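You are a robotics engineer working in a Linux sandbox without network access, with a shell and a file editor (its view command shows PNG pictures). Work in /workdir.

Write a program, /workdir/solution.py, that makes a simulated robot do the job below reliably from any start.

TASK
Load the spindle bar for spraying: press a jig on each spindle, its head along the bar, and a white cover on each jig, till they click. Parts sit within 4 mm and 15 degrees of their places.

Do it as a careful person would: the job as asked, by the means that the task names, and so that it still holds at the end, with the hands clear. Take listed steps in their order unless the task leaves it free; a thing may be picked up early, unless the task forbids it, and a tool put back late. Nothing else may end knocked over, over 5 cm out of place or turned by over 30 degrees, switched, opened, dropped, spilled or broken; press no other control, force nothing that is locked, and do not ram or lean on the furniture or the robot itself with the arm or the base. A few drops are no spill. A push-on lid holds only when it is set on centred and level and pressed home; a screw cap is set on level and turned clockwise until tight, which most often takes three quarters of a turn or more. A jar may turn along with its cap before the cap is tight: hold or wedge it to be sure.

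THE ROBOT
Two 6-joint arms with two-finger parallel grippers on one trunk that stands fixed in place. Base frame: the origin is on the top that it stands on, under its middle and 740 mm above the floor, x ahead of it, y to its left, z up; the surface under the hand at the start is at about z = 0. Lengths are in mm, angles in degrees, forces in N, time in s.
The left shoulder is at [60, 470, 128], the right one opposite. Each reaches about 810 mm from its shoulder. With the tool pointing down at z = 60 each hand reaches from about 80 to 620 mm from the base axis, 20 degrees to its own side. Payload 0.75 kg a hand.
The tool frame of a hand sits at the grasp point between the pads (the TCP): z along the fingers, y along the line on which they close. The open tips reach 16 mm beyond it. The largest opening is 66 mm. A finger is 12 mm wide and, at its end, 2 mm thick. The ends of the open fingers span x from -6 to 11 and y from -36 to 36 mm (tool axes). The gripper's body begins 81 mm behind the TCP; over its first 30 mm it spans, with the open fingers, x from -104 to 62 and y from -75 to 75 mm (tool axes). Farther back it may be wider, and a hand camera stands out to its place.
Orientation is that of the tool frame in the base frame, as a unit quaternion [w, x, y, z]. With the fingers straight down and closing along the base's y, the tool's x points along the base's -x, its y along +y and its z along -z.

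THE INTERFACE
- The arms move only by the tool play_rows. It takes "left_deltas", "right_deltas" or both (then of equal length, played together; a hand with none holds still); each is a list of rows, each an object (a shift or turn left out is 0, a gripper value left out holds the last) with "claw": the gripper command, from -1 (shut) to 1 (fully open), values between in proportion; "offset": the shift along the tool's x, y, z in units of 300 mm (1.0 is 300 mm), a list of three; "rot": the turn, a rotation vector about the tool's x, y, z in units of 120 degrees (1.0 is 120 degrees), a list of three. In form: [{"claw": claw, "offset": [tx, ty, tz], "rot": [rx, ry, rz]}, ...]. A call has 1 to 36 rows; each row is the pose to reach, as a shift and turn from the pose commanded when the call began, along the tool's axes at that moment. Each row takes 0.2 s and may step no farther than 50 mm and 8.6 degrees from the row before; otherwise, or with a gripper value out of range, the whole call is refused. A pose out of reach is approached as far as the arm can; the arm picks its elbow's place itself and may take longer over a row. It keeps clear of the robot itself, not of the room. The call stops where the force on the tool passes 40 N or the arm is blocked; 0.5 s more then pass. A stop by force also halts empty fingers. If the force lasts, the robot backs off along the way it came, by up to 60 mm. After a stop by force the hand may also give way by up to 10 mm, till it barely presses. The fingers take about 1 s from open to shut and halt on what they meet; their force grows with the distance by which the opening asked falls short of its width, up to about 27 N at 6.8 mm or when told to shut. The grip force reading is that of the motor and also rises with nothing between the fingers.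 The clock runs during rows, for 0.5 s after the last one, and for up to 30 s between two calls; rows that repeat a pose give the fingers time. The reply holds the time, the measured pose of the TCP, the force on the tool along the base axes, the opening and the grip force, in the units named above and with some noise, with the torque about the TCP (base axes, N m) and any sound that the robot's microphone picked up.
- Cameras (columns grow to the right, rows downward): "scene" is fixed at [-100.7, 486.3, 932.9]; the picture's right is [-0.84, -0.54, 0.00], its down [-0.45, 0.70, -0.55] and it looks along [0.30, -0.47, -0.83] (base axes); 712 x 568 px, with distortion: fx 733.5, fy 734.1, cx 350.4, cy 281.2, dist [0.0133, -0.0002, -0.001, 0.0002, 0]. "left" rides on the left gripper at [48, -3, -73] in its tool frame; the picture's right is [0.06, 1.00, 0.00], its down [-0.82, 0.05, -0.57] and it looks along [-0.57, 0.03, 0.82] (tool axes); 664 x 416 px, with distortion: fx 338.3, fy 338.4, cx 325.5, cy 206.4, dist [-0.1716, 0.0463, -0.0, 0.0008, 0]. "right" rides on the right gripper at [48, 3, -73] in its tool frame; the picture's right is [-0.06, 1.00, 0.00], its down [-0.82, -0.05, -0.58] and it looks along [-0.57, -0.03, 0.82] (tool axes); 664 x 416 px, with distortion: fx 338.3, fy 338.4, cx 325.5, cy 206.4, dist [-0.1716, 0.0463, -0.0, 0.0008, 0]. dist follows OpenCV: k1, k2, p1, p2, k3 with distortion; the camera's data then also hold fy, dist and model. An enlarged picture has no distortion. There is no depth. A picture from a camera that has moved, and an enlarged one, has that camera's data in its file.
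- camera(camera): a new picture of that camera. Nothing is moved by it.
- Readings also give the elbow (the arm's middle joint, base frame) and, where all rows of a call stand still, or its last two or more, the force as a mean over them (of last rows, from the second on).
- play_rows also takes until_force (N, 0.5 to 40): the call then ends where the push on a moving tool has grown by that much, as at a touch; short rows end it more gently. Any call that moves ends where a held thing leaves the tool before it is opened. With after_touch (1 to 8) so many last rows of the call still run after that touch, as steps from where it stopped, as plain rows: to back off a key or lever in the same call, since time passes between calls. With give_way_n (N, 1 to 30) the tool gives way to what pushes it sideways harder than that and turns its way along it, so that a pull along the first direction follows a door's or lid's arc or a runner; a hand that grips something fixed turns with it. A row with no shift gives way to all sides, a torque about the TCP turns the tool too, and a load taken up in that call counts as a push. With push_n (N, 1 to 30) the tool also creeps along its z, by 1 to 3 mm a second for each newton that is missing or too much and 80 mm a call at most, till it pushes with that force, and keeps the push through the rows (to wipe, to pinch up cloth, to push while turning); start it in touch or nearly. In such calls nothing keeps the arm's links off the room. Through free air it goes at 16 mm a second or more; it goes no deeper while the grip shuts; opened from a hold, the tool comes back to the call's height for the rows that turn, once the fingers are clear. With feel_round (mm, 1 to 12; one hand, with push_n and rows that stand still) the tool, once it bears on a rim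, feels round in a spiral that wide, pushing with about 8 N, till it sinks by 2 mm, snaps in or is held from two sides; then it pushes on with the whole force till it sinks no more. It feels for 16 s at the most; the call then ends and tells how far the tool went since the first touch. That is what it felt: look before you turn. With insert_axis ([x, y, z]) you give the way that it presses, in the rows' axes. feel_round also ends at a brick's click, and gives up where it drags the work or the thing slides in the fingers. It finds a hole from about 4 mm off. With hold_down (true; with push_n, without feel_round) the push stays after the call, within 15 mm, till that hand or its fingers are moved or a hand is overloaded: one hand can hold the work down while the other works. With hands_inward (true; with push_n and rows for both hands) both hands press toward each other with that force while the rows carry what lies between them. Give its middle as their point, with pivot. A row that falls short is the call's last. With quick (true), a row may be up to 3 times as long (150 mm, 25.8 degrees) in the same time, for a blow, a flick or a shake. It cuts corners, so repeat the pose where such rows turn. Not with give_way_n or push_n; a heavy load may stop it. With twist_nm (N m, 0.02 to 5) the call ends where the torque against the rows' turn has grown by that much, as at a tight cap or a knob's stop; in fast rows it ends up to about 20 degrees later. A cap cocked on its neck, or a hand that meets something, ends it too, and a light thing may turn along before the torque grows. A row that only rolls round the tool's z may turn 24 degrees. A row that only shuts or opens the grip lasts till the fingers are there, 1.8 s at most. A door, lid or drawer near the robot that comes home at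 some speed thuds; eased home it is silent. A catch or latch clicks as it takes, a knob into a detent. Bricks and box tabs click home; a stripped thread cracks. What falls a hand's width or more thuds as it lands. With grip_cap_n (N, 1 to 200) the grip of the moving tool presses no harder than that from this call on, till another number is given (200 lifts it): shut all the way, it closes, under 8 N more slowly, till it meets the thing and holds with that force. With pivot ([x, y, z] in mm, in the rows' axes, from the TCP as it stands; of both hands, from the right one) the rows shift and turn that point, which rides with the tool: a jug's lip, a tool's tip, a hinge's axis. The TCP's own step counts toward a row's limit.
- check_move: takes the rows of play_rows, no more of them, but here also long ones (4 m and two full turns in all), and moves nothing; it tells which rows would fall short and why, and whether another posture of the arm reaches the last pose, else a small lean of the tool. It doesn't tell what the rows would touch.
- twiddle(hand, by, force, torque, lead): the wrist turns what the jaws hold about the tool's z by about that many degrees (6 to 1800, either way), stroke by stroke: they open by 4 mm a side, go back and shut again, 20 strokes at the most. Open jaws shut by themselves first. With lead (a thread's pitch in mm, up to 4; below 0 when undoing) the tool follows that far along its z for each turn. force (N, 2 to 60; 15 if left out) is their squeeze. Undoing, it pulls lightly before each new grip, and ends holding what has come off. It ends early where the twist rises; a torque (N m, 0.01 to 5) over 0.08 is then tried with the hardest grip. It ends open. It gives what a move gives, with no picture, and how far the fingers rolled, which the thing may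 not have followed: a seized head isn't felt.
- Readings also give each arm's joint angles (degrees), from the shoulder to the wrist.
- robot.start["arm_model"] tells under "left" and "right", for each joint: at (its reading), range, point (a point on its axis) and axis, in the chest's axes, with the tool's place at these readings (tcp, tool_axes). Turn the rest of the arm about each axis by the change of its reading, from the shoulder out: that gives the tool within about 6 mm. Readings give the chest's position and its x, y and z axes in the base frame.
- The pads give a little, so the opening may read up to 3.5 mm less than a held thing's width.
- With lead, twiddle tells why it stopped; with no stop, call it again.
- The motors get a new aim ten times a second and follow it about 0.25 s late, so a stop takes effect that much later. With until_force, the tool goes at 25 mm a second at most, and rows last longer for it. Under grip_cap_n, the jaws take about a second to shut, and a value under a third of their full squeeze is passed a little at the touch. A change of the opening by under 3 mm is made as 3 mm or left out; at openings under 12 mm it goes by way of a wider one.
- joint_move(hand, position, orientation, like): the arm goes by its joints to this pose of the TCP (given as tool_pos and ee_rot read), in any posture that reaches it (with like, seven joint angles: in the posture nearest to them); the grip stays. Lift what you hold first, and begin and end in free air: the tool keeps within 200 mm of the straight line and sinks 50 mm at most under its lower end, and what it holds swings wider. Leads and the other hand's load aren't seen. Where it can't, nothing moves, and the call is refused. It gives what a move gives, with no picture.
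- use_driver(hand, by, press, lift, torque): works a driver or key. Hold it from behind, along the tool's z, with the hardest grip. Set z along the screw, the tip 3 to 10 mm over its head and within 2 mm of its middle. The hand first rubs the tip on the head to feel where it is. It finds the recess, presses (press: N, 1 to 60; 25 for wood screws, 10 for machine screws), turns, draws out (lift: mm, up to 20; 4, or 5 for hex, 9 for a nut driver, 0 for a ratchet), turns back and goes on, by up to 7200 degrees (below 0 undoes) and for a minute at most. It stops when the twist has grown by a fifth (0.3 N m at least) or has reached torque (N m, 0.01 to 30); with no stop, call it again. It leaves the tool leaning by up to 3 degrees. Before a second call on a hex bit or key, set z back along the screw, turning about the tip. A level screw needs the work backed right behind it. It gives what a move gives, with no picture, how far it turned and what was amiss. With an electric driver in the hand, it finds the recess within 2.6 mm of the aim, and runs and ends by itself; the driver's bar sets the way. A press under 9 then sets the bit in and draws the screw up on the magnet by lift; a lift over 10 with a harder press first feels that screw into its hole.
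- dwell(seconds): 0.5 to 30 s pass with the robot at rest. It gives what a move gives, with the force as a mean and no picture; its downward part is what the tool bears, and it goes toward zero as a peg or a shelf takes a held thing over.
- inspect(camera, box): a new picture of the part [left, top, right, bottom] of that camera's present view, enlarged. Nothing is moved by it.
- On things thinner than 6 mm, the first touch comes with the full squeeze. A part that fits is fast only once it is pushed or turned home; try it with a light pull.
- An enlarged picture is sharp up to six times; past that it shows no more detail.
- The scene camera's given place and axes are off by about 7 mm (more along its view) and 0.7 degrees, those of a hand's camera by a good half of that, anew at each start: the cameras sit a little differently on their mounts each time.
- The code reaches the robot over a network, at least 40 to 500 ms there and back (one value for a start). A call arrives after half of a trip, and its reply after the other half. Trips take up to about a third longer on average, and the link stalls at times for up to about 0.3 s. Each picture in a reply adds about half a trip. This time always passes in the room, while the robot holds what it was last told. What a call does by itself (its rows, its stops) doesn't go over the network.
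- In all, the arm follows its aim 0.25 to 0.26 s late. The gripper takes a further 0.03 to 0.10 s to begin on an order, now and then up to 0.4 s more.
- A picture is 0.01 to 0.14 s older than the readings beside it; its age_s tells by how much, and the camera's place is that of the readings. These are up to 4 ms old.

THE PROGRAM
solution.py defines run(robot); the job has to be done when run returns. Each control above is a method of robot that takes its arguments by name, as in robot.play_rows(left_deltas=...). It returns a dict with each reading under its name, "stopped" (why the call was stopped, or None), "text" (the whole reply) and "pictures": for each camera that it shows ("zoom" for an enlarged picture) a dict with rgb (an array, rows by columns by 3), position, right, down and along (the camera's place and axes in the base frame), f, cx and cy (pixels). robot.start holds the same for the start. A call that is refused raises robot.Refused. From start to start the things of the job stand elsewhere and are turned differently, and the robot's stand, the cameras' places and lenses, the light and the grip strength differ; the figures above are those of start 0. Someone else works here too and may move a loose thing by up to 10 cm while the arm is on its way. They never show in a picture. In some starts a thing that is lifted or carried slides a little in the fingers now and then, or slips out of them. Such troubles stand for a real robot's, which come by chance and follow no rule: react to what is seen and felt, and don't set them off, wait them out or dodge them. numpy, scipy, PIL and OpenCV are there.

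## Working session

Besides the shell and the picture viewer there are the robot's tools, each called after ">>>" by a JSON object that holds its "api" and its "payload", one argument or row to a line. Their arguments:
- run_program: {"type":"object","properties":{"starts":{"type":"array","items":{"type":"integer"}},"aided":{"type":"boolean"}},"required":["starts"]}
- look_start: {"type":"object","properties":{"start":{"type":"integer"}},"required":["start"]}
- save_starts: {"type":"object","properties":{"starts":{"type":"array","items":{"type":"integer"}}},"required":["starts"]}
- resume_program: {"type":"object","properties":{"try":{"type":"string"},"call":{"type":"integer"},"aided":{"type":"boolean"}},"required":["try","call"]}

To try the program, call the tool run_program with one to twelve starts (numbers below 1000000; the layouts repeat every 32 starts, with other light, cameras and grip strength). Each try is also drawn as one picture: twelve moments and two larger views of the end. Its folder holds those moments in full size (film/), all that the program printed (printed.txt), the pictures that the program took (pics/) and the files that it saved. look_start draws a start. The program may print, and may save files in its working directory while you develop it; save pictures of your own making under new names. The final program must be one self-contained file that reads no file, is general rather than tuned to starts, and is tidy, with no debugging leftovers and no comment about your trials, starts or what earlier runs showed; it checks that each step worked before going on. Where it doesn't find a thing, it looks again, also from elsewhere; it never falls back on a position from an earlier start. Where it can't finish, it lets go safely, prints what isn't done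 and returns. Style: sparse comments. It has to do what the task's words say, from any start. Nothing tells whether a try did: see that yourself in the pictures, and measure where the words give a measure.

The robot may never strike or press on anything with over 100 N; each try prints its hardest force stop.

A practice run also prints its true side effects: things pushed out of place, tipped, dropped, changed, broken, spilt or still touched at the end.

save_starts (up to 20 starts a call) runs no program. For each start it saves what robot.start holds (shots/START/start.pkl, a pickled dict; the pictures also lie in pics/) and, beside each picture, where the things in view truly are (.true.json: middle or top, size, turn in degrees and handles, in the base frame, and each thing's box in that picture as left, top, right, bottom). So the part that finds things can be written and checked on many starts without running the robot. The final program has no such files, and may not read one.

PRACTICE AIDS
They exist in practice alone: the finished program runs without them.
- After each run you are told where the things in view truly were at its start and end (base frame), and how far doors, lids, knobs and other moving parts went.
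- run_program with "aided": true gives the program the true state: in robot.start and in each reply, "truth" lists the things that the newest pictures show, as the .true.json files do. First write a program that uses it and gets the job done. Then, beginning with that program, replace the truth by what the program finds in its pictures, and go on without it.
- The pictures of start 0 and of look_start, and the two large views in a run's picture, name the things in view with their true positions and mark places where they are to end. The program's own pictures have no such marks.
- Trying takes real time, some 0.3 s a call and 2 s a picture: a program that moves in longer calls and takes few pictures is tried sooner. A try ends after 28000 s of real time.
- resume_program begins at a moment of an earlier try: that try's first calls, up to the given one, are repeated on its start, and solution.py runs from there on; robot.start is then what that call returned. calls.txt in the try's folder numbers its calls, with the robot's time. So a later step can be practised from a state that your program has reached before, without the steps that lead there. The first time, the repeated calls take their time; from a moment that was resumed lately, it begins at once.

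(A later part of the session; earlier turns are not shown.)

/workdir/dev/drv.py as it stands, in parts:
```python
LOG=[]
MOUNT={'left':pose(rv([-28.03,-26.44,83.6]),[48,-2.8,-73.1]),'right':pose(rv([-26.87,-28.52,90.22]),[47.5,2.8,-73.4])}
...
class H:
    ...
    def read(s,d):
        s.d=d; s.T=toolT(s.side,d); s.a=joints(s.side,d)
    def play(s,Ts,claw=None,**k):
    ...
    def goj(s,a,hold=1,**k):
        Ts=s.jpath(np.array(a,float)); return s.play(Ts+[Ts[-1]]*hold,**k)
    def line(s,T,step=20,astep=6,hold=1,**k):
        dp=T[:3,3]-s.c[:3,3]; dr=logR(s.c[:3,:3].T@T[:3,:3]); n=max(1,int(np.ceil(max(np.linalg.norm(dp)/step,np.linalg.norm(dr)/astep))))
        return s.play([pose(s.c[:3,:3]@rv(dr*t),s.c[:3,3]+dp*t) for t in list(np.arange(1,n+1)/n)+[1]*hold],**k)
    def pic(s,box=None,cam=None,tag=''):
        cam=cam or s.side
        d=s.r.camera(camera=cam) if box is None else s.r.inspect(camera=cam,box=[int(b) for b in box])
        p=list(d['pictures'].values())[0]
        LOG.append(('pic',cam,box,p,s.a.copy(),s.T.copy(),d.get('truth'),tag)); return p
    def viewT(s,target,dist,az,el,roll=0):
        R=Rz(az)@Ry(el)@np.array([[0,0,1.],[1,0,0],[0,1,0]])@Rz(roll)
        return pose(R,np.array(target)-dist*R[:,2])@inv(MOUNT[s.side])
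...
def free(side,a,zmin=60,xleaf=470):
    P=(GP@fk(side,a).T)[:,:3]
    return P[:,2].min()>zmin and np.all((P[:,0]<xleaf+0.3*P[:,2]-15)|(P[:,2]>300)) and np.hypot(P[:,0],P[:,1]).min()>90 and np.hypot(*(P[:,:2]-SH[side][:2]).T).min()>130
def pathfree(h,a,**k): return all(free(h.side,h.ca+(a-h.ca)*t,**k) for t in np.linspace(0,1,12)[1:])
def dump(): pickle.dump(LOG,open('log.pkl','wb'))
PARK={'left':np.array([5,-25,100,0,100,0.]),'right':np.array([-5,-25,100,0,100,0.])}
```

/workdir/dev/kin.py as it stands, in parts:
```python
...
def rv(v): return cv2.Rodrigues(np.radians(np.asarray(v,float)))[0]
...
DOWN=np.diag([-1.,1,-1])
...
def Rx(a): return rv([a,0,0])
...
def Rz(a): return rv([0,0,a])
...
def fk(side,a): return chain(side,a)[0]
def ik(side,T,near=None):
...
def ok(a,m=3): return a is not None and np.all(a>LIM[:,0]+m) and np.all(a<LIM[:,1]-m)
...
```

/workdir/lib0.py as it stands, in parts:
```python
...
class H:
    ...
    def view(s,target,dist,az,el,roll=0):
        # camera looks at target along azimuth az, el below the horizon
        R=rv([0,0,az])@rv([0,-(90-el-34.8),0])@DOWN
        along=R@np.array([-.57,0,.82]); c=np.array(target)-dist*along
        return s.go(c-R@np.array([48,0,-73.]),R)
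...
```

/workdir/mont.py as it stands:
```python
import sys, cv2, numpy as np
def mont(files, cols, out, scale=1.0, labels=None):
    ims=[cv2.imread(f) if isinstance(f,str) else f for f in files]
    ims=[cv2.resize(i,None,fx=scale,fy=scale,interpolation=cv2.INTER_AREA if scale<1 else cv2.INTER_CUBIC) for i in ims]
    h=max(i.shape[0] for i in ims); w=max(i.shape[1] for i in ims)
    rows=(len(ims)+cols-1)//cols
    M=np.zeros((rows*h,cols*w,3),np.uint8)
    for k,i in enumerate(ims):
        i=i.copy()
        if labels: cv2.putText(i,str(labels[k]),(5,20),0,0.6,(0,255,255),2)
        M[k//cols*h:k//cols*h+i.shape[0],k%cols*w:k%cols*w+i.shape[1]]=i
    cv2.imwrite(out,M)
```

```bash
cd /workdir; mkdir -p src; cat > src/a_geom.py <<'E'
"""Loads the spindle bar: six jigs onto the spindles, then six covers onto the jigs.

Lengths are in mm, angles in degrees, poses are 4x4 matrices in the base frame.
"""
import itertools

import cv2
import numpy as np
from scipy import ndimage
from scipy.spatial import cKDTree
from scipy.spatial.transform import Rotation

inv = np.linalg.inv
norm = np.linalg.norm
UP = np.array([0.0, 0.0, 1.0])
SIDES = ("left", "right")


# ---------------------------------------------------------------- geometry

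def rot(vector):
    return cv2.Rodrigues(np.radians(np.asarray(vector, float)))[0]


def rotvec(R):
    return np.degrees(Rotation.from_matrix(R).as_rotvec())


def spin(axis, angle):
    """Rotation matrices about the coordinate axis 0, 1 or 2; angle may be an array."""
    angle = np.radians(np.asarray(angle, float))
    i, j = (axis + 1) % 3, (axis + 2) % 3
    R = np.zeros(angle.shape + (3, 3))
    R[..., axis, axis] = 1
    R[..., i, i] = R[..., j, j] = np.cos(angle)
    R[..., j, i] = np.sin(angle)
    R[..., i, j] = -R[..., j, i]
    return R


def pose(R=np.eye(3), p=(0, 0, 0)):
    R, p = np.asarray(R, float), np.asarray(p, float)
    T = np.zeros(np.broadcast_shapes(R.shape[:-2], p.shape[:-1]) + (4, 4))
    T[..., :3, :3], T[..., :3, 3], T[..., 3, 3] = R, p, 1
    return T


def shift(*p):
    return pose(p=np.ravel(p))


def apply(T, points):
    return np.asarray(points, float) @ np.swapaxes(T[..., :3, :3], -1, -2) + (
        T[..., None, :3, 3] if np.ndim(points) > 1 else T[..., :3, 3])


def unit(v):
    v = np.asarray(v, float)
    return v / np.maximum(norm(v, axis=-1, keepdims=True), 1e-12)


def angle_between(a, b):
    return np.degrees(np.arccos(np.clip(np.sum(unit(a) * unit(b), -1), -1, 1)))


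def gap(A, B):
    """Distance and angle between two poses."""
    cos = (np.sum(A[..., :3, :3] * B[..., :3, :3], (-1, -2)) - 1) / 2
    return norm(A[..., :3, 3] - B[..., :3, 3], axis=-1), np.degrees(np.arccos(np.clip(cos, -1, 1)))


def blend(A, B, fractions):
    t = np.asarray(fractions, float)[:, None]
    turn = Rotation.from_rotvec(t * np.radians(rotvec(A[:3, :3].T @ B[:3, :3]))).as_matrix()
    return pose(A[:3, :3] @ turn, A[:3, 3] + t * (B[:3, 3] - A[:3, 3]))


def grid(*axes):
    return np.stack(np.meshgrid(*axes, indexing="ij"), -1).reshape(-1, len(axes)).astype(float)


# ---------------------------------------------------------------- kinematics

SHOULDER = {"left": np.array([60.0, 470.0, 128.0]), "right": np.array([60.0, -470.0, 128.0])}
UPPER_ARM, UPPER_BEND, FOREARM, HAND = 305.85, 11.227, 300.0, 199.744
LIMITS = np.array([[-175, 175], [-104, 70], [2, 178], [-175, 175], [-105, 126], [-175, 175]], float)
WRIST_TO_TOOL = np.array([[0.0, 0, 1], [0, 1, 0], [-1, 0, 0]])


def forward(side, q):
    """Tool pose, elbow and wrist point for joint angles q (..., 6)."""
    q = np.asarray(q, float)
    swing = spin(2, q[..., 0])
    elbow = SHOULDER[side] + UPPER_ARM * (swing @ spin(1, q[..., 1] + UPPER_BEND))[..., 2]
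    R = swing @ spin(1, q[..., 1] + q[..., 2] - 90)
    wrist = elbow + FOREARM * R[..., 0]
    R = R @ spin(0, q[..., 3]) @ spin(1, q[..., 4]) @ spin(0, q[..., 5])
    return pose(R @ WRIST_TO_TOOL, wrist + HAND * R[..., 0]), elbow, wrist


def inverse(side, T):
    """Joint angles (elbow up, wrist bent down) for tool poses; NaN where out of reach."""
    w = T[..., :3, 3] - HAND * T[..., :3, 2] - SHOULDER[side]
    d = norm(w, axis=-1)
    d = np.where((d > 100) & (d < UPPER_ARM + FOREARM - 0.5), d, np.nan)
    lift = np.degrees(np.arccos((UPPER_ARM ** 2 + d * d - FOREARM ** 2) / (2 * UPPER_ARM * d)))
    knee = np.degrees(np.arccos((UPPER_ARM ** 2 + FOREARM ** 2 - d * d) / (2 * UPPER_ARM * FOREARM)))
    q1 = np.degrees(np.arctan2(w[..., 1], w[..., 0]))
    q2 = np.degrees(np.arctan2(np.hypot(w[..., 0], w[..., 1]), w[..., 2])) - lift - UPPER_BEND
    q3 = 180 - knee + UPPER_BEND
    M = np.swapaxes(spin(2, q1) @ spin(1, q2 + q3 - 90), -1, -2) @ T[..., :3, :3] @ WRIST_TO_TOOL.T
    q4 = np.degrees(np.arctan2(M[..., 1, 0], -M[..., 2, 0]))
    q5 = np.degrees(np.arccos(np.clip(M[..., 0, 0], -1, 1)))
    q6 = np.degrees(np.arctan2(M[..., 0, 1], M[..., 0, 2]))
    return np.stack([q1, q2, q3, q4, q5, q6], -1)

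E
cat > dev/cal.py <<'E'
def features(view):
    gray = cv2.cvtColor(view.rgb, cv2.COLOR_RGB2GRAY)
    keys, desc = cv2.SIFT_create(900, contrastThreshold=0.02).detectAndCompute(gray, view.mask)
    if len(keys) < 8:
        return np.zeros((0, 3)), np.zeros((0, 128), np.float32)
    return view.rays(np.array([k.pt for k in keys]) - 0.25), np.sqrt(desc / desc.sum(1, keepdims=True))


def match_views(views):
    found = [features(v) for v in views]
    rows = []
    for (i, (rays_i, desc_i)), (j, (rays_j, desc_j)) in itertools.combinations(enumerate(found), 2):
        if min(len(rays_i), len(rays_j)) < 8:
            continue
        likeness = desc_i @ desc_j.T
        best = likeness.argmax(1)
        second, first = np.partition(likeness, -2, axis=1)[:, -2:].T
        keep = (1 - first < 0.55 * (1 - second)) & (likeness.argmax(0)[best] == np.arange(len(best)))
        a, b = rays_i[keep], rays_j[best[keep]]
        if len(a) < 12:
            continue
        _, inliers = cv2.findEssentialMat(a[:, :2] / a[:, 2:], b[:, :2] / b[:, 2:], np.eye(3), cv2.USAC_DEFAULT, 0.999, 0.003)
        if inliers is not None and inliers.sum() >= 12:
            keep = np.flatnonzero(inliers)
            keep = keep[::1 + len(keep) // 80]
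            rows.append(np.c_[np.full(len(keep), i), np.full(len(keep), j), a[keep], b[keep]])
    return np.vstack(rows) if rows else np.zeros((0, 8))


def calibrate(views, matches, given):
    i, j = matches[:, :2].astype(int).T
    spread = np.tile([0.6, 0.6, 0.6, 3, 3, 3, 0.3, 0.3, 0.3, 3, 3, 3], 2)
    q = np.array([v.q for v in views])
    sides = np.array([v.side for v in views])

    def residuals(x):
        C = np.zeros((len(views), 4, 4))
        for side, p in zip(SIDES, x.reshape(2, 12)):
            C[sides == side] = forward(side, q[sides == side] + p[:6])[0] @ pose(rot(p[6:9]), p[9:]) @ given[side]
        a = np.einsum("nij,nj->ni", C[i, :3, :3], matches[:, 2:5])
        b = np.einsum("nij,nj->ni", C[j, :3, :3], matches[:, 5:8])
        base = unit(C[j, :3, 3] - C[i, :3, 3])
        na, nb = np.cross(base, a), np.cross(base, b)
        return 338 * np.sum(na * b, 1) / np.sqrt(np.sum(na * na + nb * nb, 1))

    x = np.zeros(24)
    for tolerance in (30, 15, 8, 4, 2, 1, 0.7, 0.5, 0.5, 0.5):
        r = residuals(x)
        J = np.stack([residuals(x + 1e-3 * e) - r for e in np.eye(24)], 1) / 1e-3
        w = 1 / (1 + (r / tolerance) ** 2) ** 1.5 / (3 * tolerance) ** 2
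        H = J.T @ (J * w[:, None]) + np.diag(spread ** -2.0)
        x -= np.linalg.solve(H, J.T @ (w * r) + x / spread ** 2)
    return x, np.sqrt(np.diag(inv(H))), r
E
cat > t.py <<'E'
exec(open('src/a_geom.py').read()); exec(open('dev/cal.py').read())
import pickle,time,sys
np.set_printoptions(precision=2,suppress=True,linewidth=200)
class V:
    def __init__(s,p,side,given):
        s.p=p; s.rgb=p['rgb']; s.side=side; s.C=pose(np.c_[p['right'],p['down'],p['along']],p['position']); s.q=inverse(side,s.C@inv(given[side]))
        s.K=np.array([[p['f'],0,p['cx']],[0,p.get('fy',p['f']),p['cy']],[0,0,1]])
        s.mask=(cv2.blur(p['rgb'].max(2),(5,5))>60).astype(np.uint8)
    def rays(s,uv):
        x=cv2.undistortPointsIter(np.asarray(uv,float).reshape(-1,1,2),s.K,s.p.get('dist',np.zeros(5)),None,None,(3,20,1e-9)).reshape(-1,2); return unit(np.c_[x,np.ones(len(x))])
def givens(start):
    g={}
    for side in SIDES:
        p=start['pictures'][side]; m=start['arm_model'][side]; q=np.array(m['at'])[[0,1,3,4,5,6]]*([-1,1,1,-1,1,-1] if side=='left' else 1)
        T=forward(side,q)[0]; C=pose(np.c_[p['right'],p['down'],p['along']],p['position']); C[:3,:3]=Rotation.from_matrix(C[:3,:3]).as_matrix()
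        g[side]=inv(T)@C
    return g
if __name__=='__main__':
  for st in (0,2):
    given=givens(pickle.load(open(f'shots/{st}/start.pkl','rb')))
    L=[e for e in pickle.load(open(f'runs/005_start{st}/log.pkl','rb')) if e[0]=='pic']
    VV=[V(e[3],e[1],given) for e in L]
    for k,vs in enumerate((VV,VV[0::4],VV[1::4],VV[2::4],VV[3::4])):
        t=time.time(); m=match_views(vs); t1=time.time(); x,sd,r=calibrate(vs,m,given)
        print(len(vs),len(m),'%.1f %.1f'%(t1-t,time.time()-t1),np.percentile(abs(r),[50,80]),'\n',x[:12],x[12:])
        if k<2: print(' sd',sd[:12],sd[12:])
        if k==0: pickle.dump((x,given),open(f'cal{st}.pkl','wb'))
E
cp t.py caltest.py; python3 t.py
```

```text
90 85112 69.4 4.5 [0.21 0.6 ] 
 [-0.69  0.29 -0.26  1.67  0.23  1.8   0.05 -0.19  0.02  2.64 -4.36 -0.07] [ 0.5   0.27 -0.04 -1.21  0.13  4.42 -0.04 -0.08  0.04  3.79 -0.61 -5.56]
 sd [0.01 0.02 0.01 0.   0.01 0.3  0.01 0.01 0.3  0.06 0.07 0.08] [0.01 0.01 0.01 0.   0.01 0.3  0.01 0.01 0.3  0.05 0.05 0.07]
23 4999 5.1 0.3 [0.21 0.81] 
 [-0.7   0.21 -0.18  1.68  0.24  1.84  0.04 -0.2   0.02  2.49 -4.31 -0.1 ] [ 0.53  0.28 -0.09 -1.22  0.17  4.49  0.04 -0.12  0.04  3.57 -0.17 -5.11]
 sd [0.05 0.08 0.05 0.02 0.04 0.3  0.05 0.04 0.3  0.23 0.23 0.39] [0.04 0.09 0.09 0.02 0.06 0.31 0.06 0.07 0.3  0.34 0.39 0.6 ]
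23 4403 5.0 0.3 [0.18 0.62] 
 [-0.64  0.29 -0.21  1.69  0.11  1.82 -0.02 -0.16  0.02  3.   -4.89  0.06] [ 0.42  0.29 -0.01 -1.22  0.07  4.47  0.01 -0.1   0.04  3.91 -0.35 -5.39]
22 4547 4.9 0.3 [0.18 0.63] 
 [-0.7   0.23 -0.17  1.67  0.2   1.75  0.03 -0.17  0.02  2.61 -4.54  0.18] [ 0.47  0.29 -0.02 -1.17  0.08  4.43  0.01 -0.11  0.04  4.03 -0.3  -5.31]
22 5909 4.2 0.4 [0.15 0.39] 
 [-0.72  0.35 -0.22  1.63  0.26  1.74  0.14 -0.21  0.02  2.59 -4.09 -0.09] [ 0.56  0.32 -0.04 -1.17  0.15  4.41 -0.04 -0.08  0.04  3.56 -0.71 -5.07]
90 64607 47.6 3.7 [0.27 0.76] 
 [ 0.37 -0.13 -0.25 -2.73  1.32 -0.25 -0.39 -0.42 -0.    2.93  3.28  0.03] [ 0.21  0.32 -0.44 -2.65  4.55  2.29 -0.2  -0.12  0.02  2.47  0.88  0.33]
 sd [0.01 0.02 0.01 0.   0.01 0.3  0.01 0.01 0.3  0.07 0.08 0.1 ] [0.01 0.02 0.01 0.   0.01 0.3  0.01 0.01 0.3  0.06 0.06 0.09]
23 3766 4.7 0.2 [0.2  0.94] 
 [ 0.45 -0.02 -0.32 -2.73  1.34 -0.25 -0.35 -0.41 -0.    2.75  3.47  0.19] [ 0.15  0.38 -0.49 -2.66  4.46  2.26 -0.11 -0.08  0.02  2.49  1.45  0.65]
 sd [0.06 0.09 0.06 0.03 0.04 0.3  0.06 0.06 0.3  0.32 0.3  0.47] [0.05 0.09 0.1  0.02 0.06 0.31 0.07 0.08 0.3  0.39 0.41 0.67]
23 3181 4.2 0.2 [0.23 0.68] 
 [ 0.39  0.07 -0.38 -2.7   1.39 -0.23 -0.24 -0.43 -0.    2.49  3.81 -0.08] [ 0.25  0.36 -0.51 -2.65  4.45  2.43 -0.13  0.    0.02  1.38  1.45  1.83]
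22 3296 3.7 0.2 [0.21 0.75] 
 [ 0.39 -0.09 -0.28 -2.74  1.34 -0.19 -0.3  -0.34 -0.    2.53  3.83 -0.38] [ 0.21  0.21 -0.25 -2.66  4.31  2.16 -0.2   0.01  0.02  1.56 -0.07  0.71]
22 4592 3.3 0.3 [0.19 0.47] 
 [ 0.18 -0.37 -0.19 -2.67  1.3  -0.21 -0.41 -0.42 -0.    2.35  3.6   0.29] [ 0.32  0.09 -0.24 -2.81  4.63  2.38 -0.38 -0.1   0.02  2.32  0.48 -0.7 ]
```

```bash
cd /workdir; cat >> dev/drv.py <<'E'
def setcal(x,given):
    global OFF
    OFF={s:np.array(p[:6]) for s,p in zip(('left','right'),np.reshape(x,(2,12)))}
    for s,p in zip(('left','right'),np.reshape(x,(2,12))): MOUNT[s]=pose(rv(p[6:9]),p[9:])@np.array(given[s])
def tik(h,T):
    a=ik(h.side,T); return None if a is None else a-OFF[h.side]
def tcmd(h,T): return fk(h.side,ik(h.side,T,h.a)-OFF[h.side])
def trueT(h): return fk(h.side,ik(h.side,h.T,h.a)+OFF[h.side])
def zoomat(h,X,rad,tag='',cam=None):
    p=h.pic(tag=tag); C=trueT(h)@MOUNT[h.side]; Y=inv(C)@np.r_[X,1]; x=Y[:2]/Y[2]; r2=x@x; x=x*(1-.1716*r2+.0463*r2*r2); u=325.5+338.3*x[0]; v=206.4+338.3*x[1]; r=max(338*rad/Y[2],35)
    return h.pic([max(0,u-r*1.6),max(0,v-r),min(663,u+r*1.6),min(415,v+r)],tag=tag)
def aim(h,X,dist,az,el,roll=0,up=14):
    T=h.viewT(X,dist,az,el,roll)@MOUNT[h.side]@pose(Rx(-up))@inv(MOUNT[h.side]); return tik(h,T)
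E
cat > calc.py <<'E'
import pickle,sys
x,g=pickle.load(open(f'cal{sys.argv[1]}.pkl','rb')); print('setcal(%r,%r)'%(x.tolist(),{k:v.tolist() for k,v in g.items()}))
E
cat dev/kin.py dev/drv.py > solution.py; python3 calc.py 2 >> solution.py; cat >> solution.py <<'E'
def via(h,a,**k):
    if not ok(a,4) or a[4]<12 or not free(h.side,a,**k): return False
    if not pathfree(h,a,**k):
        m=(h.ca+a)/2; m[1]=min(m[1],0); m[2]=min(m[2],80); m[4]=90; m[3]=0
        h.goj(m)
    h.goj(a,hold=3); return True
def orbit(h,X,rad,tag,views,dist=200,zmin=50):
    for az,el in views:
        for d,roll in ((dist,0),(dist+50,0),(dist,180),(dist+50,180),(dist+120,0),(dist+120,90),(dist+120,-90)):
            a=aim(h,X,d,az,el,roll)
            if via(h,a,zmin=zmin,xleaf=490): zoomat(h,X,rad,tag); print(tag,az,el,d,roll); break
def run(robot):
    L=H(robot,'left'); R=H(robot,'right')
    R.goj(PARK['right']); L.goj(PARK['left'])
    for h in (L,R):
        for c in (1,.5,0,-.5,-1,1):
            d=h.play([h.c]*6,claw=c); print(c,d[h.side+'_opening'],d[h.side+'_finger_force']); h.pic(tag='fing%.1f'%d[h.side+'_opening'])
    orbit(L,[441,358,50],62,'jig',[(31,5),(31,25),(-59,5),(-59,25),(-14,15),(76,15),(121,20),(0,88),(-104,30),(-149,45),(31,60),(166,45)],dist=230,zmin=45)
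    orbit(L,[142,289,8],60,'jigl',[(-28,89),(-28,40),(-118,30),(62,30),(152,40),(-75,30)],zmin=40)
    orbit(L,[435,285,30],40,'spin',[(0,15),(-45,15),(-80,30),(0,85)],zmin=50)
    orbit(L,[270,300,20],60,'rack',[(0,89),(0,35),(-90,35)])
    L.goj(PARK['left'])
    orbit(R,[219,-227,12],45,'cov',[(-6,89),(-6,30),(84,25),(174,40),(-96,40),(40,30),(130,30)],zmin=42)
    orbit(R,[335,-194,20],55,'covt',[(4,89),(4,30),(94,25),(50,30)],zmin=45)
    orbit(R,[470,-225,20],45,'spinr',[(0,15),(60,20),(0,85)],zmin=45)
    orbit(R,[540,0,130],130,'leaf',[(10,20)],dist=300)
    R.goj(PARK['right'])
    T=pose(Rx(0)@DOWN,[300,60,150]); 
    for yaw in (0,-90,90):
        L.goj(tik(L,pose(Rz(yaw)@DOWN,[300,60,150])),hold=3); LOG.append(('other',L.a.copy(),L.T.copy()))
        R.goj(aim(R,[300,60,240],330,90,0),hold=3); zoomat(R,[300,60,240],115,'grip')
        R.goj(aim(R,[300,60,240],330,70,-15),hold=3) if False else None
    dump()
E
```

```text
(no output)
```

>>> {"api": "run_program", "payload": {
  "starts": [2]
}}

```text
start 2: the program ran to its end; ended at 278 s after 163 calls; force stops 0; side effects: none; picture: runs/006_start2/film.png
truly, at the start (base frame, mm): clean jig middle [434.0, 204.0, 30.0], turned -95.0 degrees; clean jig middle [441.0, 358.0, 50.0], turned -149.0 degrees; clean jig middle [376.0, 35.0, 8.0], turned -162.0 degrees; clean jig middle [189.0, 19.0, 8.0], turned -26.0 degrees; clean jig middle [142.0, 289.0, 8.0], turned 62.0 degrees; clean jig middle [375.0, 124.0, 15.0], turned 134.0 degrees; bare cover middle [162.0, 57.0, 12.0], turned -122.0 degrees; bare cover middle [177.0, -88.0, 12.0], turned -101.0 degrees; bare cover middle [285.0, 12.0, 12.0], turned 94.0 degrees; bare cover middle [335.0, -194.0, 20.0], turned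 -86.0 degrees; bare cover middle [219.0, -227.0, 12.0], turned 84.0 degrees; bare cover middle [293.0, -197.0, 20.0], turned -86.0 degrees; supply blister tray middle [332.0, -153.0, 8.0], turned -86.0 degrees; leaflet middle [588.0, 62.0, 133.0], turned -86.0 degrees
truly, at the end (base frame, mm): clean jig middle [434.0, 204.0, 30.0], turned -95.0 degrees; clean jig middle [410.0, 410.0, 10.0], turned -148.0 degrees; clean jig middle [376.0, 35.0, 8.0], turned -162.0 degrees; clean jig middle [189.0, 19.0, 8.0], turned -26.0 degrees; clean jig middle [142.0, 289.0, 8.0], turned 62.0 degrees; clean jig middle [375.0, 124.0, 15.0], turned 134.0 degrees; bare cover middle [162.0, 57.0, 12.0], turned -122.0 degrees; bare cover middle [177.0, -88.0, 12.0], turned -101.0 degrees; bare cover middle [285.0, 12.0, 12.0], turned 94.0 degrees; bare cover middle [335.0, -194.0, 20.0], turned -86.0 degrees; bare cover middle [219.0, -227.0, 12.0], turned 84.0 degrees; bare cover middle [293.0, -197.0, 20.0], turned -86.0 degrees; supply blister tray middle [332.0, -153.0, 8.0], turned -86.0 degrees; leaflet middle [588.0, 62.0, 133.0], turned -86.0 degrees
1 65.9 0.0
0.5 49.9 0.1
0 33.0 0.1
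-0.5 17.0 0.1
-1 0.0 25.8
1 65.6 0.0
1 65.9 0.1
0.5 49.9 0.1
0 33.0 0.1
-0.5 17.0 0.1
-1 0.0 25.5
1 65.8 0.1
jig 31 5 230 0
jig 31 25 230 0
jig -59 5 230 0
jig -59 25 230 0
jig 76 15 230 0
jig 0 88 230 180
jig -104 30 350 90
jig 31 60 230 0
jigl -28 89 200 0
jigl -28 40 320 90
jigl -118 30 320 -90
jigl 152 40 200 0
spin 0 15 200 0
spin -45 15 200 0
spin -80 30 200 0
spin 0 85 200 180
rack 0 89 200 0
rack 0 35 320 90
rack -90 35 200 0
cov -6 89 200 0
cov -6 30 200 0
cov 174 40 200 0
cov -96 40 200 0
cov 130 30 200 0
covt 4 89 200 0
covt 4 30 200 0
covt 94 25 200 0
covt 50 30 200 0
spinr 0 15 200 0
spinr 60 20 200 0
spinr 0 85 200 180
leaf 10 20 300 0
```

```bash
cd /workdir; python3 -c "
from mont import *
import pickle
L=[e for e in pickle.load(open('runs/006_start2/log.pkl','rb')) if e[0]=='pic']
def m(tags,out,cols=3,sc=.8):
    ii=[i for i,e in enumerate(L) if e[2] is not None and e[7] in tags]
    mont([L[i][3]['rgb'][:,:,::-1] for i in ii],cols,out,sc,ii)
m(['jig','jigl'],'v/a.png',4,.72); m(['cov','covt'],'v/b.png',3,.7); m(['spin','rack','spinr','leaf','grip'],'v/c.png',4,.72)
"
```

```text
(no output)
```

View /workdir/v/a.png

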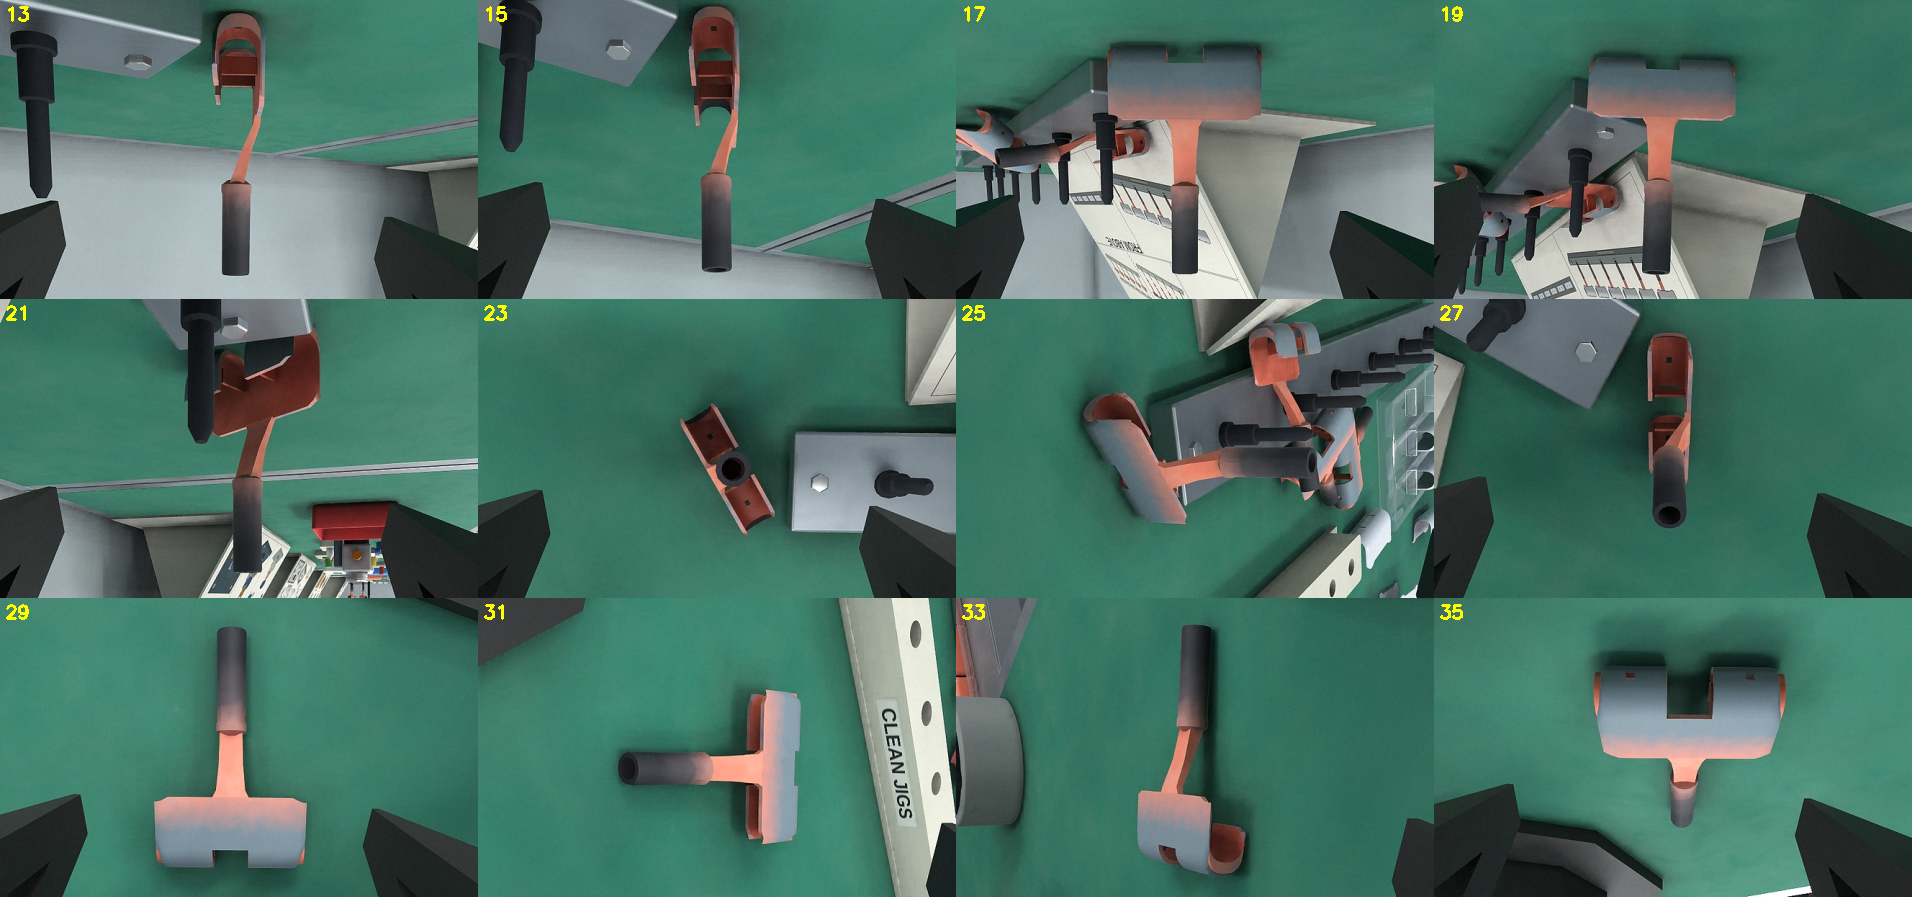

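View /workdir/v/b.png

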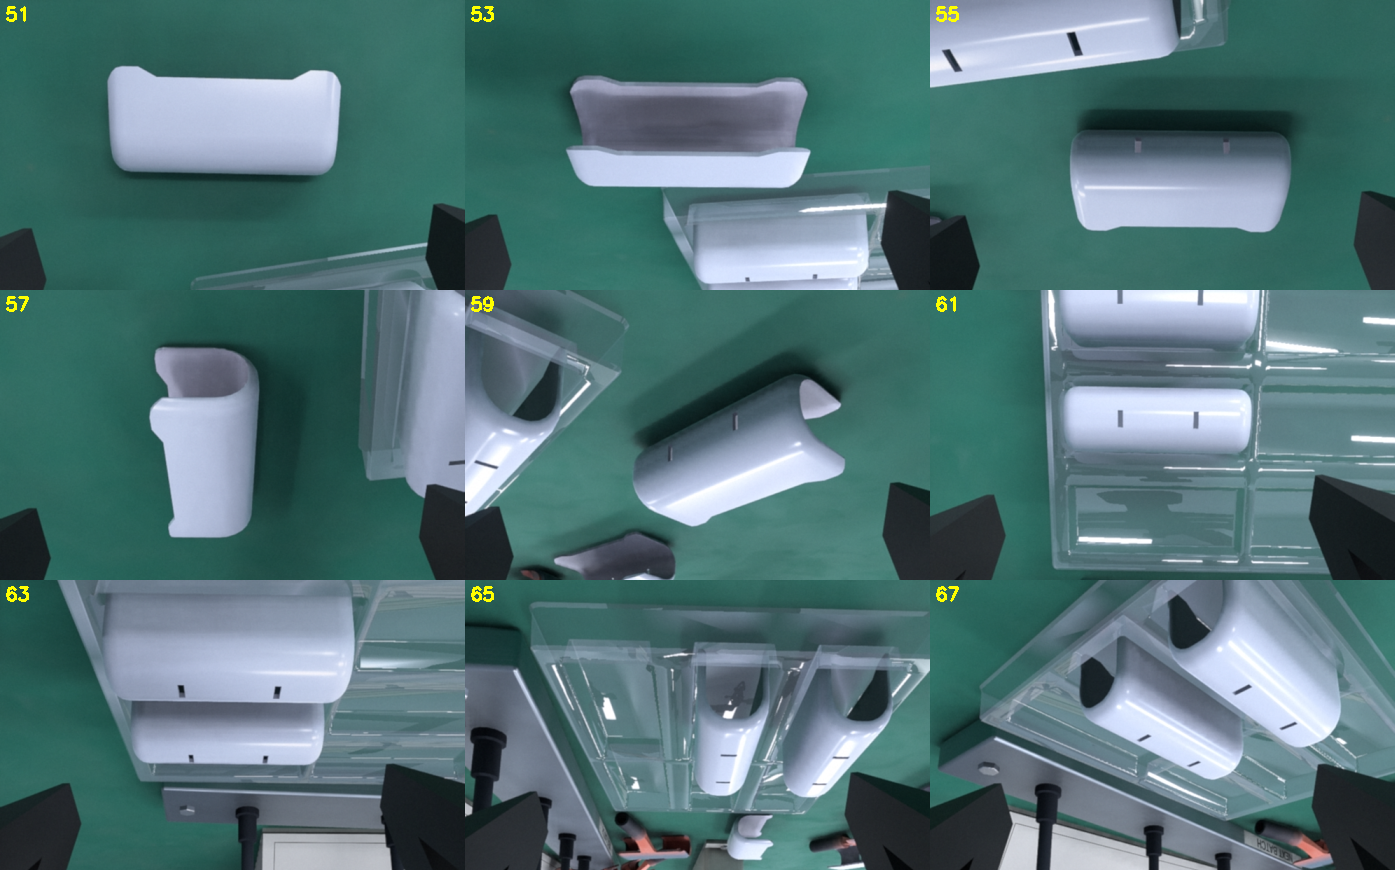

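View /workdir/v/c.png

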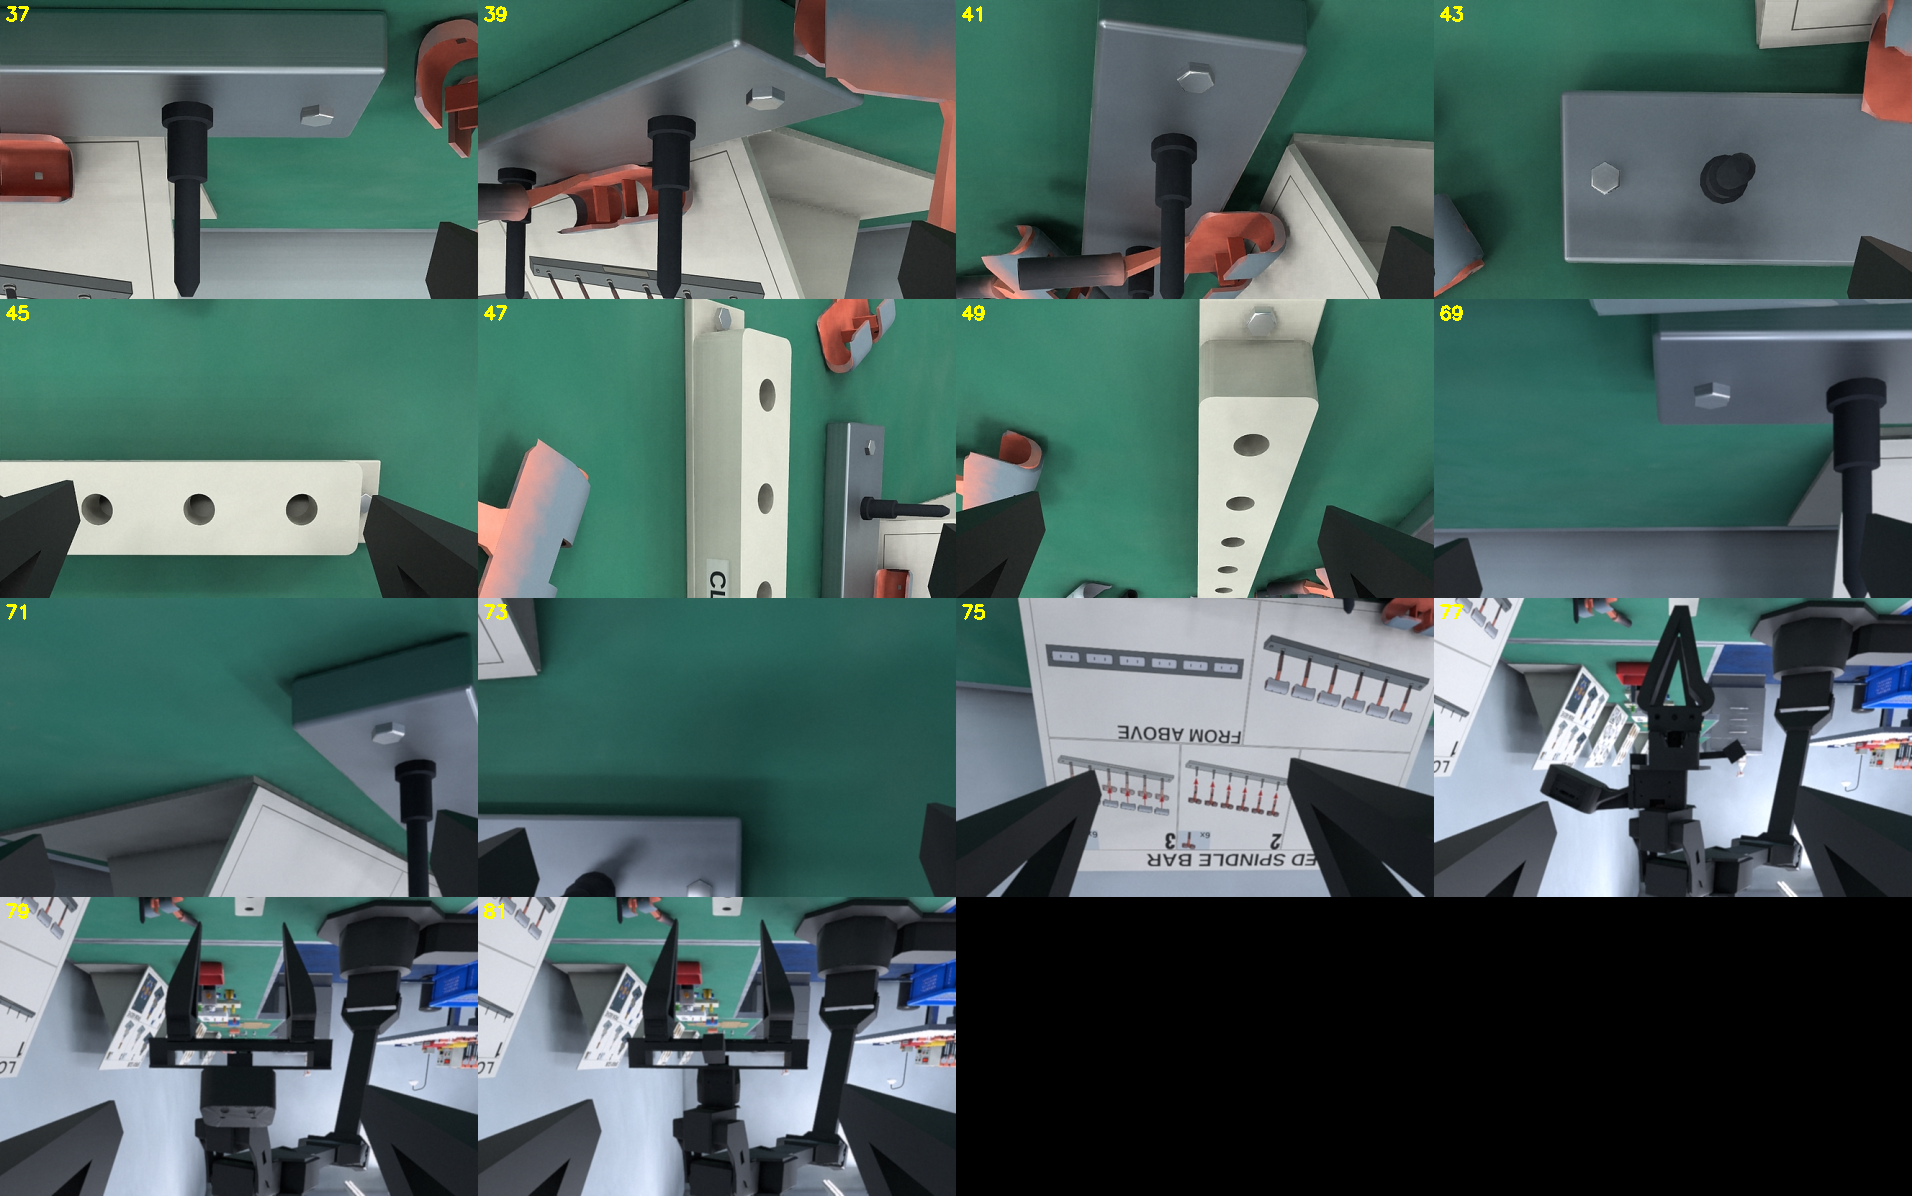

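```bash
cd /workdir; cat > meas.py <<'E'
import pickle,sys
exec(open('caltest.py').read().split("if __name__")[0])
from mont import mont
x,given=pickle.load(open('cal2.pkl','rb')); PP=dict(zip(SIDES,x.reshape(2,12)))
L=[e for e in pickle.load(open('runs/006_start2/log.pkl','rb')) if e[0]=='pic']
def campose(i):
    e=L[i]; j=i if e[2] is None else i-1; side=e[1]; p=PP[side]
    v0=V(L[j][3],side,given); v=V(e[3],side,given)
    return forward(side,v0.q+p[:6])[0]@pose(rot(p[6:9]),p[9:])@given[side]@inv(v0.C)@v.C,v
def project(i,X):
    C,v=campose(i); Y=apply(inv(C),X); n=Y[:,:2]/Y[:,2:]; k=v.p.get('dist',np.zeros(5)); r2=(n*n).sum(1,keepdims=True); n=n*(1+k[0]*r2+k[1]*r2*r2)
    return n*[v.K[0,0],v.K[1,1]]+v.K[:2,2]
def ray(i,uv):
    C,v=campose(i); return C[:3,3],v.rays(uv)@C[:3,:3].T
def tri(obs):
    A=np.zeros((3,3)); b=np.zeros(3); rs=[ray(i,[uv]) for i,uv in obs]
    for o,r in rs: P=np.eye(3)-np.outer(r[0],r[0]); A+=P; b+=P@o
    X=np.linalg.solve(A,b); return X,[round(norm(np.cross(X-o,r[0])),2) for o,r in rs]
def ortho(i,O,ex,ey,xr,yr,s=6,step=10,gain=1):
    u=np.arange(xr[0],xr[1],1/s); w=np.arange(yr[1],yr[0],-1/s); U,W=np.meshgrid(u,w)
    X=np.array(O)+U.reshape(-1,1)*np.array(ex)+W.reshape(-1,1)*np.array(ey); uv=project(i,X).astype(np.float32).reshape(U.shape+(2,))
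    im=cv2.remap(L[i][3]['rgb'][:,:,::-1],uv[...,0],uv[...,1],cv2.INTER_CUBIC); im=(255*(im/255.)**(1/gain)).astype(np.uint8); ov=im.copy()
    for a in range(int(np.ceil(xr[0]/step))*step,int(xr[1]),step):
        c=int(round((a-xr[0])*s)); cv2.line(ov,(c,0),(c,im.shape[0]),(255,255,0),1); cv2.putText(im,str(a),(c+1,im.shape[0]-4),0,.4,(0,255,255),1); cv2.putText(ov,str(a),(c+1,im.shape[0]-4),0,.4,(0,255,255),1)
    for a in range(int(np.ceil(yr[0]/step))*step,int(yr[1]),step):
        c=int(round((yr[1]-a)*s)); cv2.line(ov,(0,c),(im.shape[1],c),(255,255,0),1); cv2.putText(im,str(a),(1,c-2),0,.4,(0,255,255),1); cv2.putText(ov,str(a),(1,c-2),0,.4,(0,255,255),1)
    return cv2.addWeighted(im,.6,ov,.4,0)
E
cat > t.py <<'E'
exec(open('meas.py').read())
k=1/.72
print('tube tip',tri([(23,((733-478)*k,(468-299)*k)),(27,((1669-1434)*k,(514-299)*k)),(19,((1657-1434)*k,271*k)),(15,((716-478)*k,269*k))]))
J=pose(spin(2,-149)@spin(0,180),[441,358,100]); 
X,_=tri([(23,((733-478)*k,(468-299)*k)),(27,((1669-1434)*k,(514-299)*k)),(19,((1657-1434)*k,271*k)),(15,((716-478)*k,269*k))]); J[:3,3]=X
ex,ey,ez=J[:3,:3].T; O=J[:3,3]; print(J, campose(17)[0][:3,3]-O)
sg=np.sign((campose(17)[0][:3,3]-O)@ey); print('long wall side',sg)
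ims=[ortho(13,O,ey,ez,(-25,25),(-5,105),8,5),ortho(13,O+ex*33*np.sign((campose(13)[0][:3,3]-O)@ex),ey,ez,(-25,25),(-5,105),8,5),ortho(17,O+ey*sg*10,ex,ez,(-40,40),(-5,105),8,5)]
cv2.imwrite('v/a.png',np.hstack(ims))
E
python3 t.py
```

```text
tube tip (array([437.35, 352.7 , 100.79]), [np.float64(0.54), np.float64(0.4), np.float64(0.68), np.float64(0.23)])
[[ -0.86  -0.52  -0.   437.35]
 [ -0.52   0.86   0.   352.7 ]
 [  0.     0.    -1.   100.79]
 [  0.     0.     0.     1.  ]] [-111.17  196.75  -31.36]
long wall side 1.0
```

View /workdir/v/a.png

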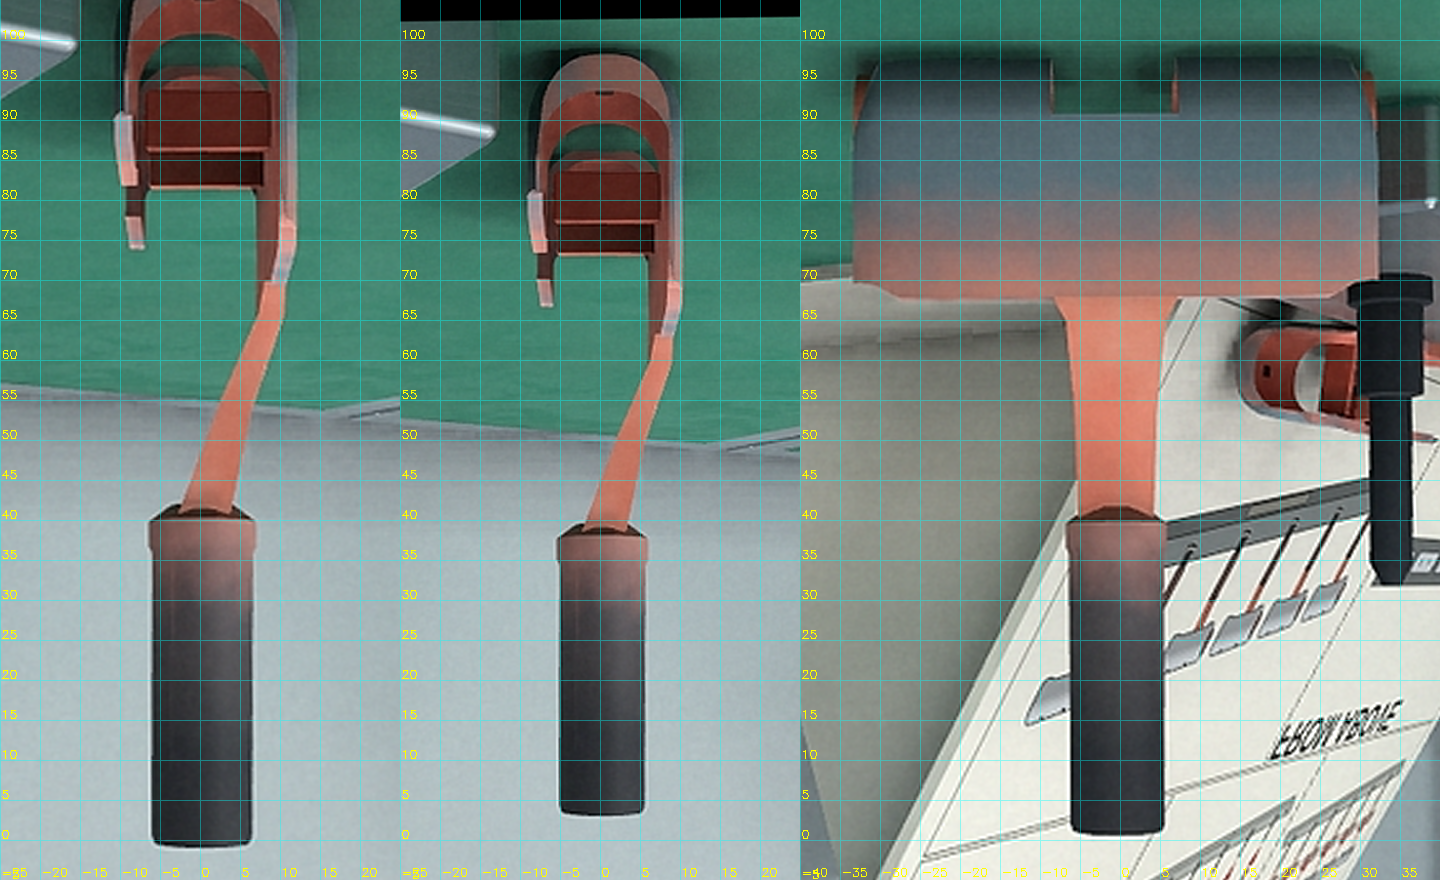

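```bash
cd /workdir; cat > t.py <<'E'
exec(open('meas.py').read())
k=1/.7
X,Y,Z=np.eye(3)
C=pose(spin(2,84),[219,-227,12.5]); ex,ey,ez=C[:3,:3].T; O=C[:3,3]
ims=[ortho(51,O+Z*12.5,ex,ey,(-45,45),(-25,25),7,5),ortho(51,O+Z*2,ex,ey,(-45,45),(-25,25),7,5),ortho(57,O+ex*36,ey,Z,(-45,45),(-25,25),7,5),
 ortho(61,[335,-194,35],spin(2,94)[:,0],spin(2,94)[:,1],(-45,45),(-25,25),7,5),ortho(61,[335,-194,20],spin(2,94)[:,0],spin(2,94)[:,1],(-45,45),(-25,25),7,5),ortho(65,np.array([335,-194,20])-36*spin(2,94)[:,0],spin(2,94)[:,1],Z,(-45,45),(-25,25),7,5)]
mont(ims,3,'v/a.png')
k=1/.72
print('spindle tip',tri([(37,(187*k,295*k)),(39,((668-478)*k,297*k)),(43,((1744-1434)*k,163*k))]))
print('bolt',tri([(37,(317*k,118*k)),(39,((766-478)*k,102*k)),(41,((1195-956)*k,80*k)),(43,((1605-1434)*k,178*k))]))
print('bar corner near',tri([(37,(387*k,71*k)),(39,((737-478)*k,42*k)),(41,((1100-956)*k,18*k)),(43,((1563-1434)*k,261*k))]))
print('bar corner far',tri([(37,(351*k,137*k)),(39,((863-478)*k,99*k)),(41,((1306-956)*k,48*k)),(43,((1563-1434)*k,93*k))]))
print('bolt r',tri([(69,((1712-1434)*k,(398-299)*k)),(71,(389*k,(736-598)*k)),(73,((699-478)*k,(889-598)*k))]))
print('rack h1',tri([(45,(301*k,(509-299)*k)),(47,((767-478)*k,(395-299)*k)),(49,((1251-956)*k,(445-299)*k))]))
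print('rack h2',tri([(45,(199*k,(509-299)*k)),(47,((765-478)*k,(498-299)*k)),(49,((1240-956)*k,(503-299)*k))]))
print('rack h3',tri([(45,(97*k,(509-299)*k)),(49,((1233-956)*k,(542-299)*k))]))
E
python3 t.py
```

```text
spindle tip (array([431.2 , 269.35,  69.02]), [np.float64(0.53), np.float64(0.11), np.float64(0.52)])
bolt (array([431.02, 305.99,  19.76]), [np.float64(0.35), np.float64(0.66), np.float64(0.1), np.float64(0.62)])
bar corner near (array([405.66, 319.79,  16.5 ]), [np.float64(0.19), np.float64(0.32), np.float64(0.34), np.float64(0.55)])
bar corner far (array([456.15, 319.27,  16.62]), [np.float64(0.96), np.float64(0.64), np.float64(0.44), np.float64(1.15)])
bolt r (array([ 425.14, -215.77,   18.8 ]), [np.float64(0.48), np.float64(1.27), np.float64(1.38)])
rack h1 (array([290.95, 325.92,  30.81]), [np.float64(0.24), np.float64(0.24), np.float64(0.09)])
rack h2 (array([290.6 , 282.04,  30.51]), [np.float64(0.24), np.float64(0.21), np.float64(0.11)])
rack h3 (array([290.32, 238.33,  30.71]), [np.float64(0.2), np.float64(0.2)])
```

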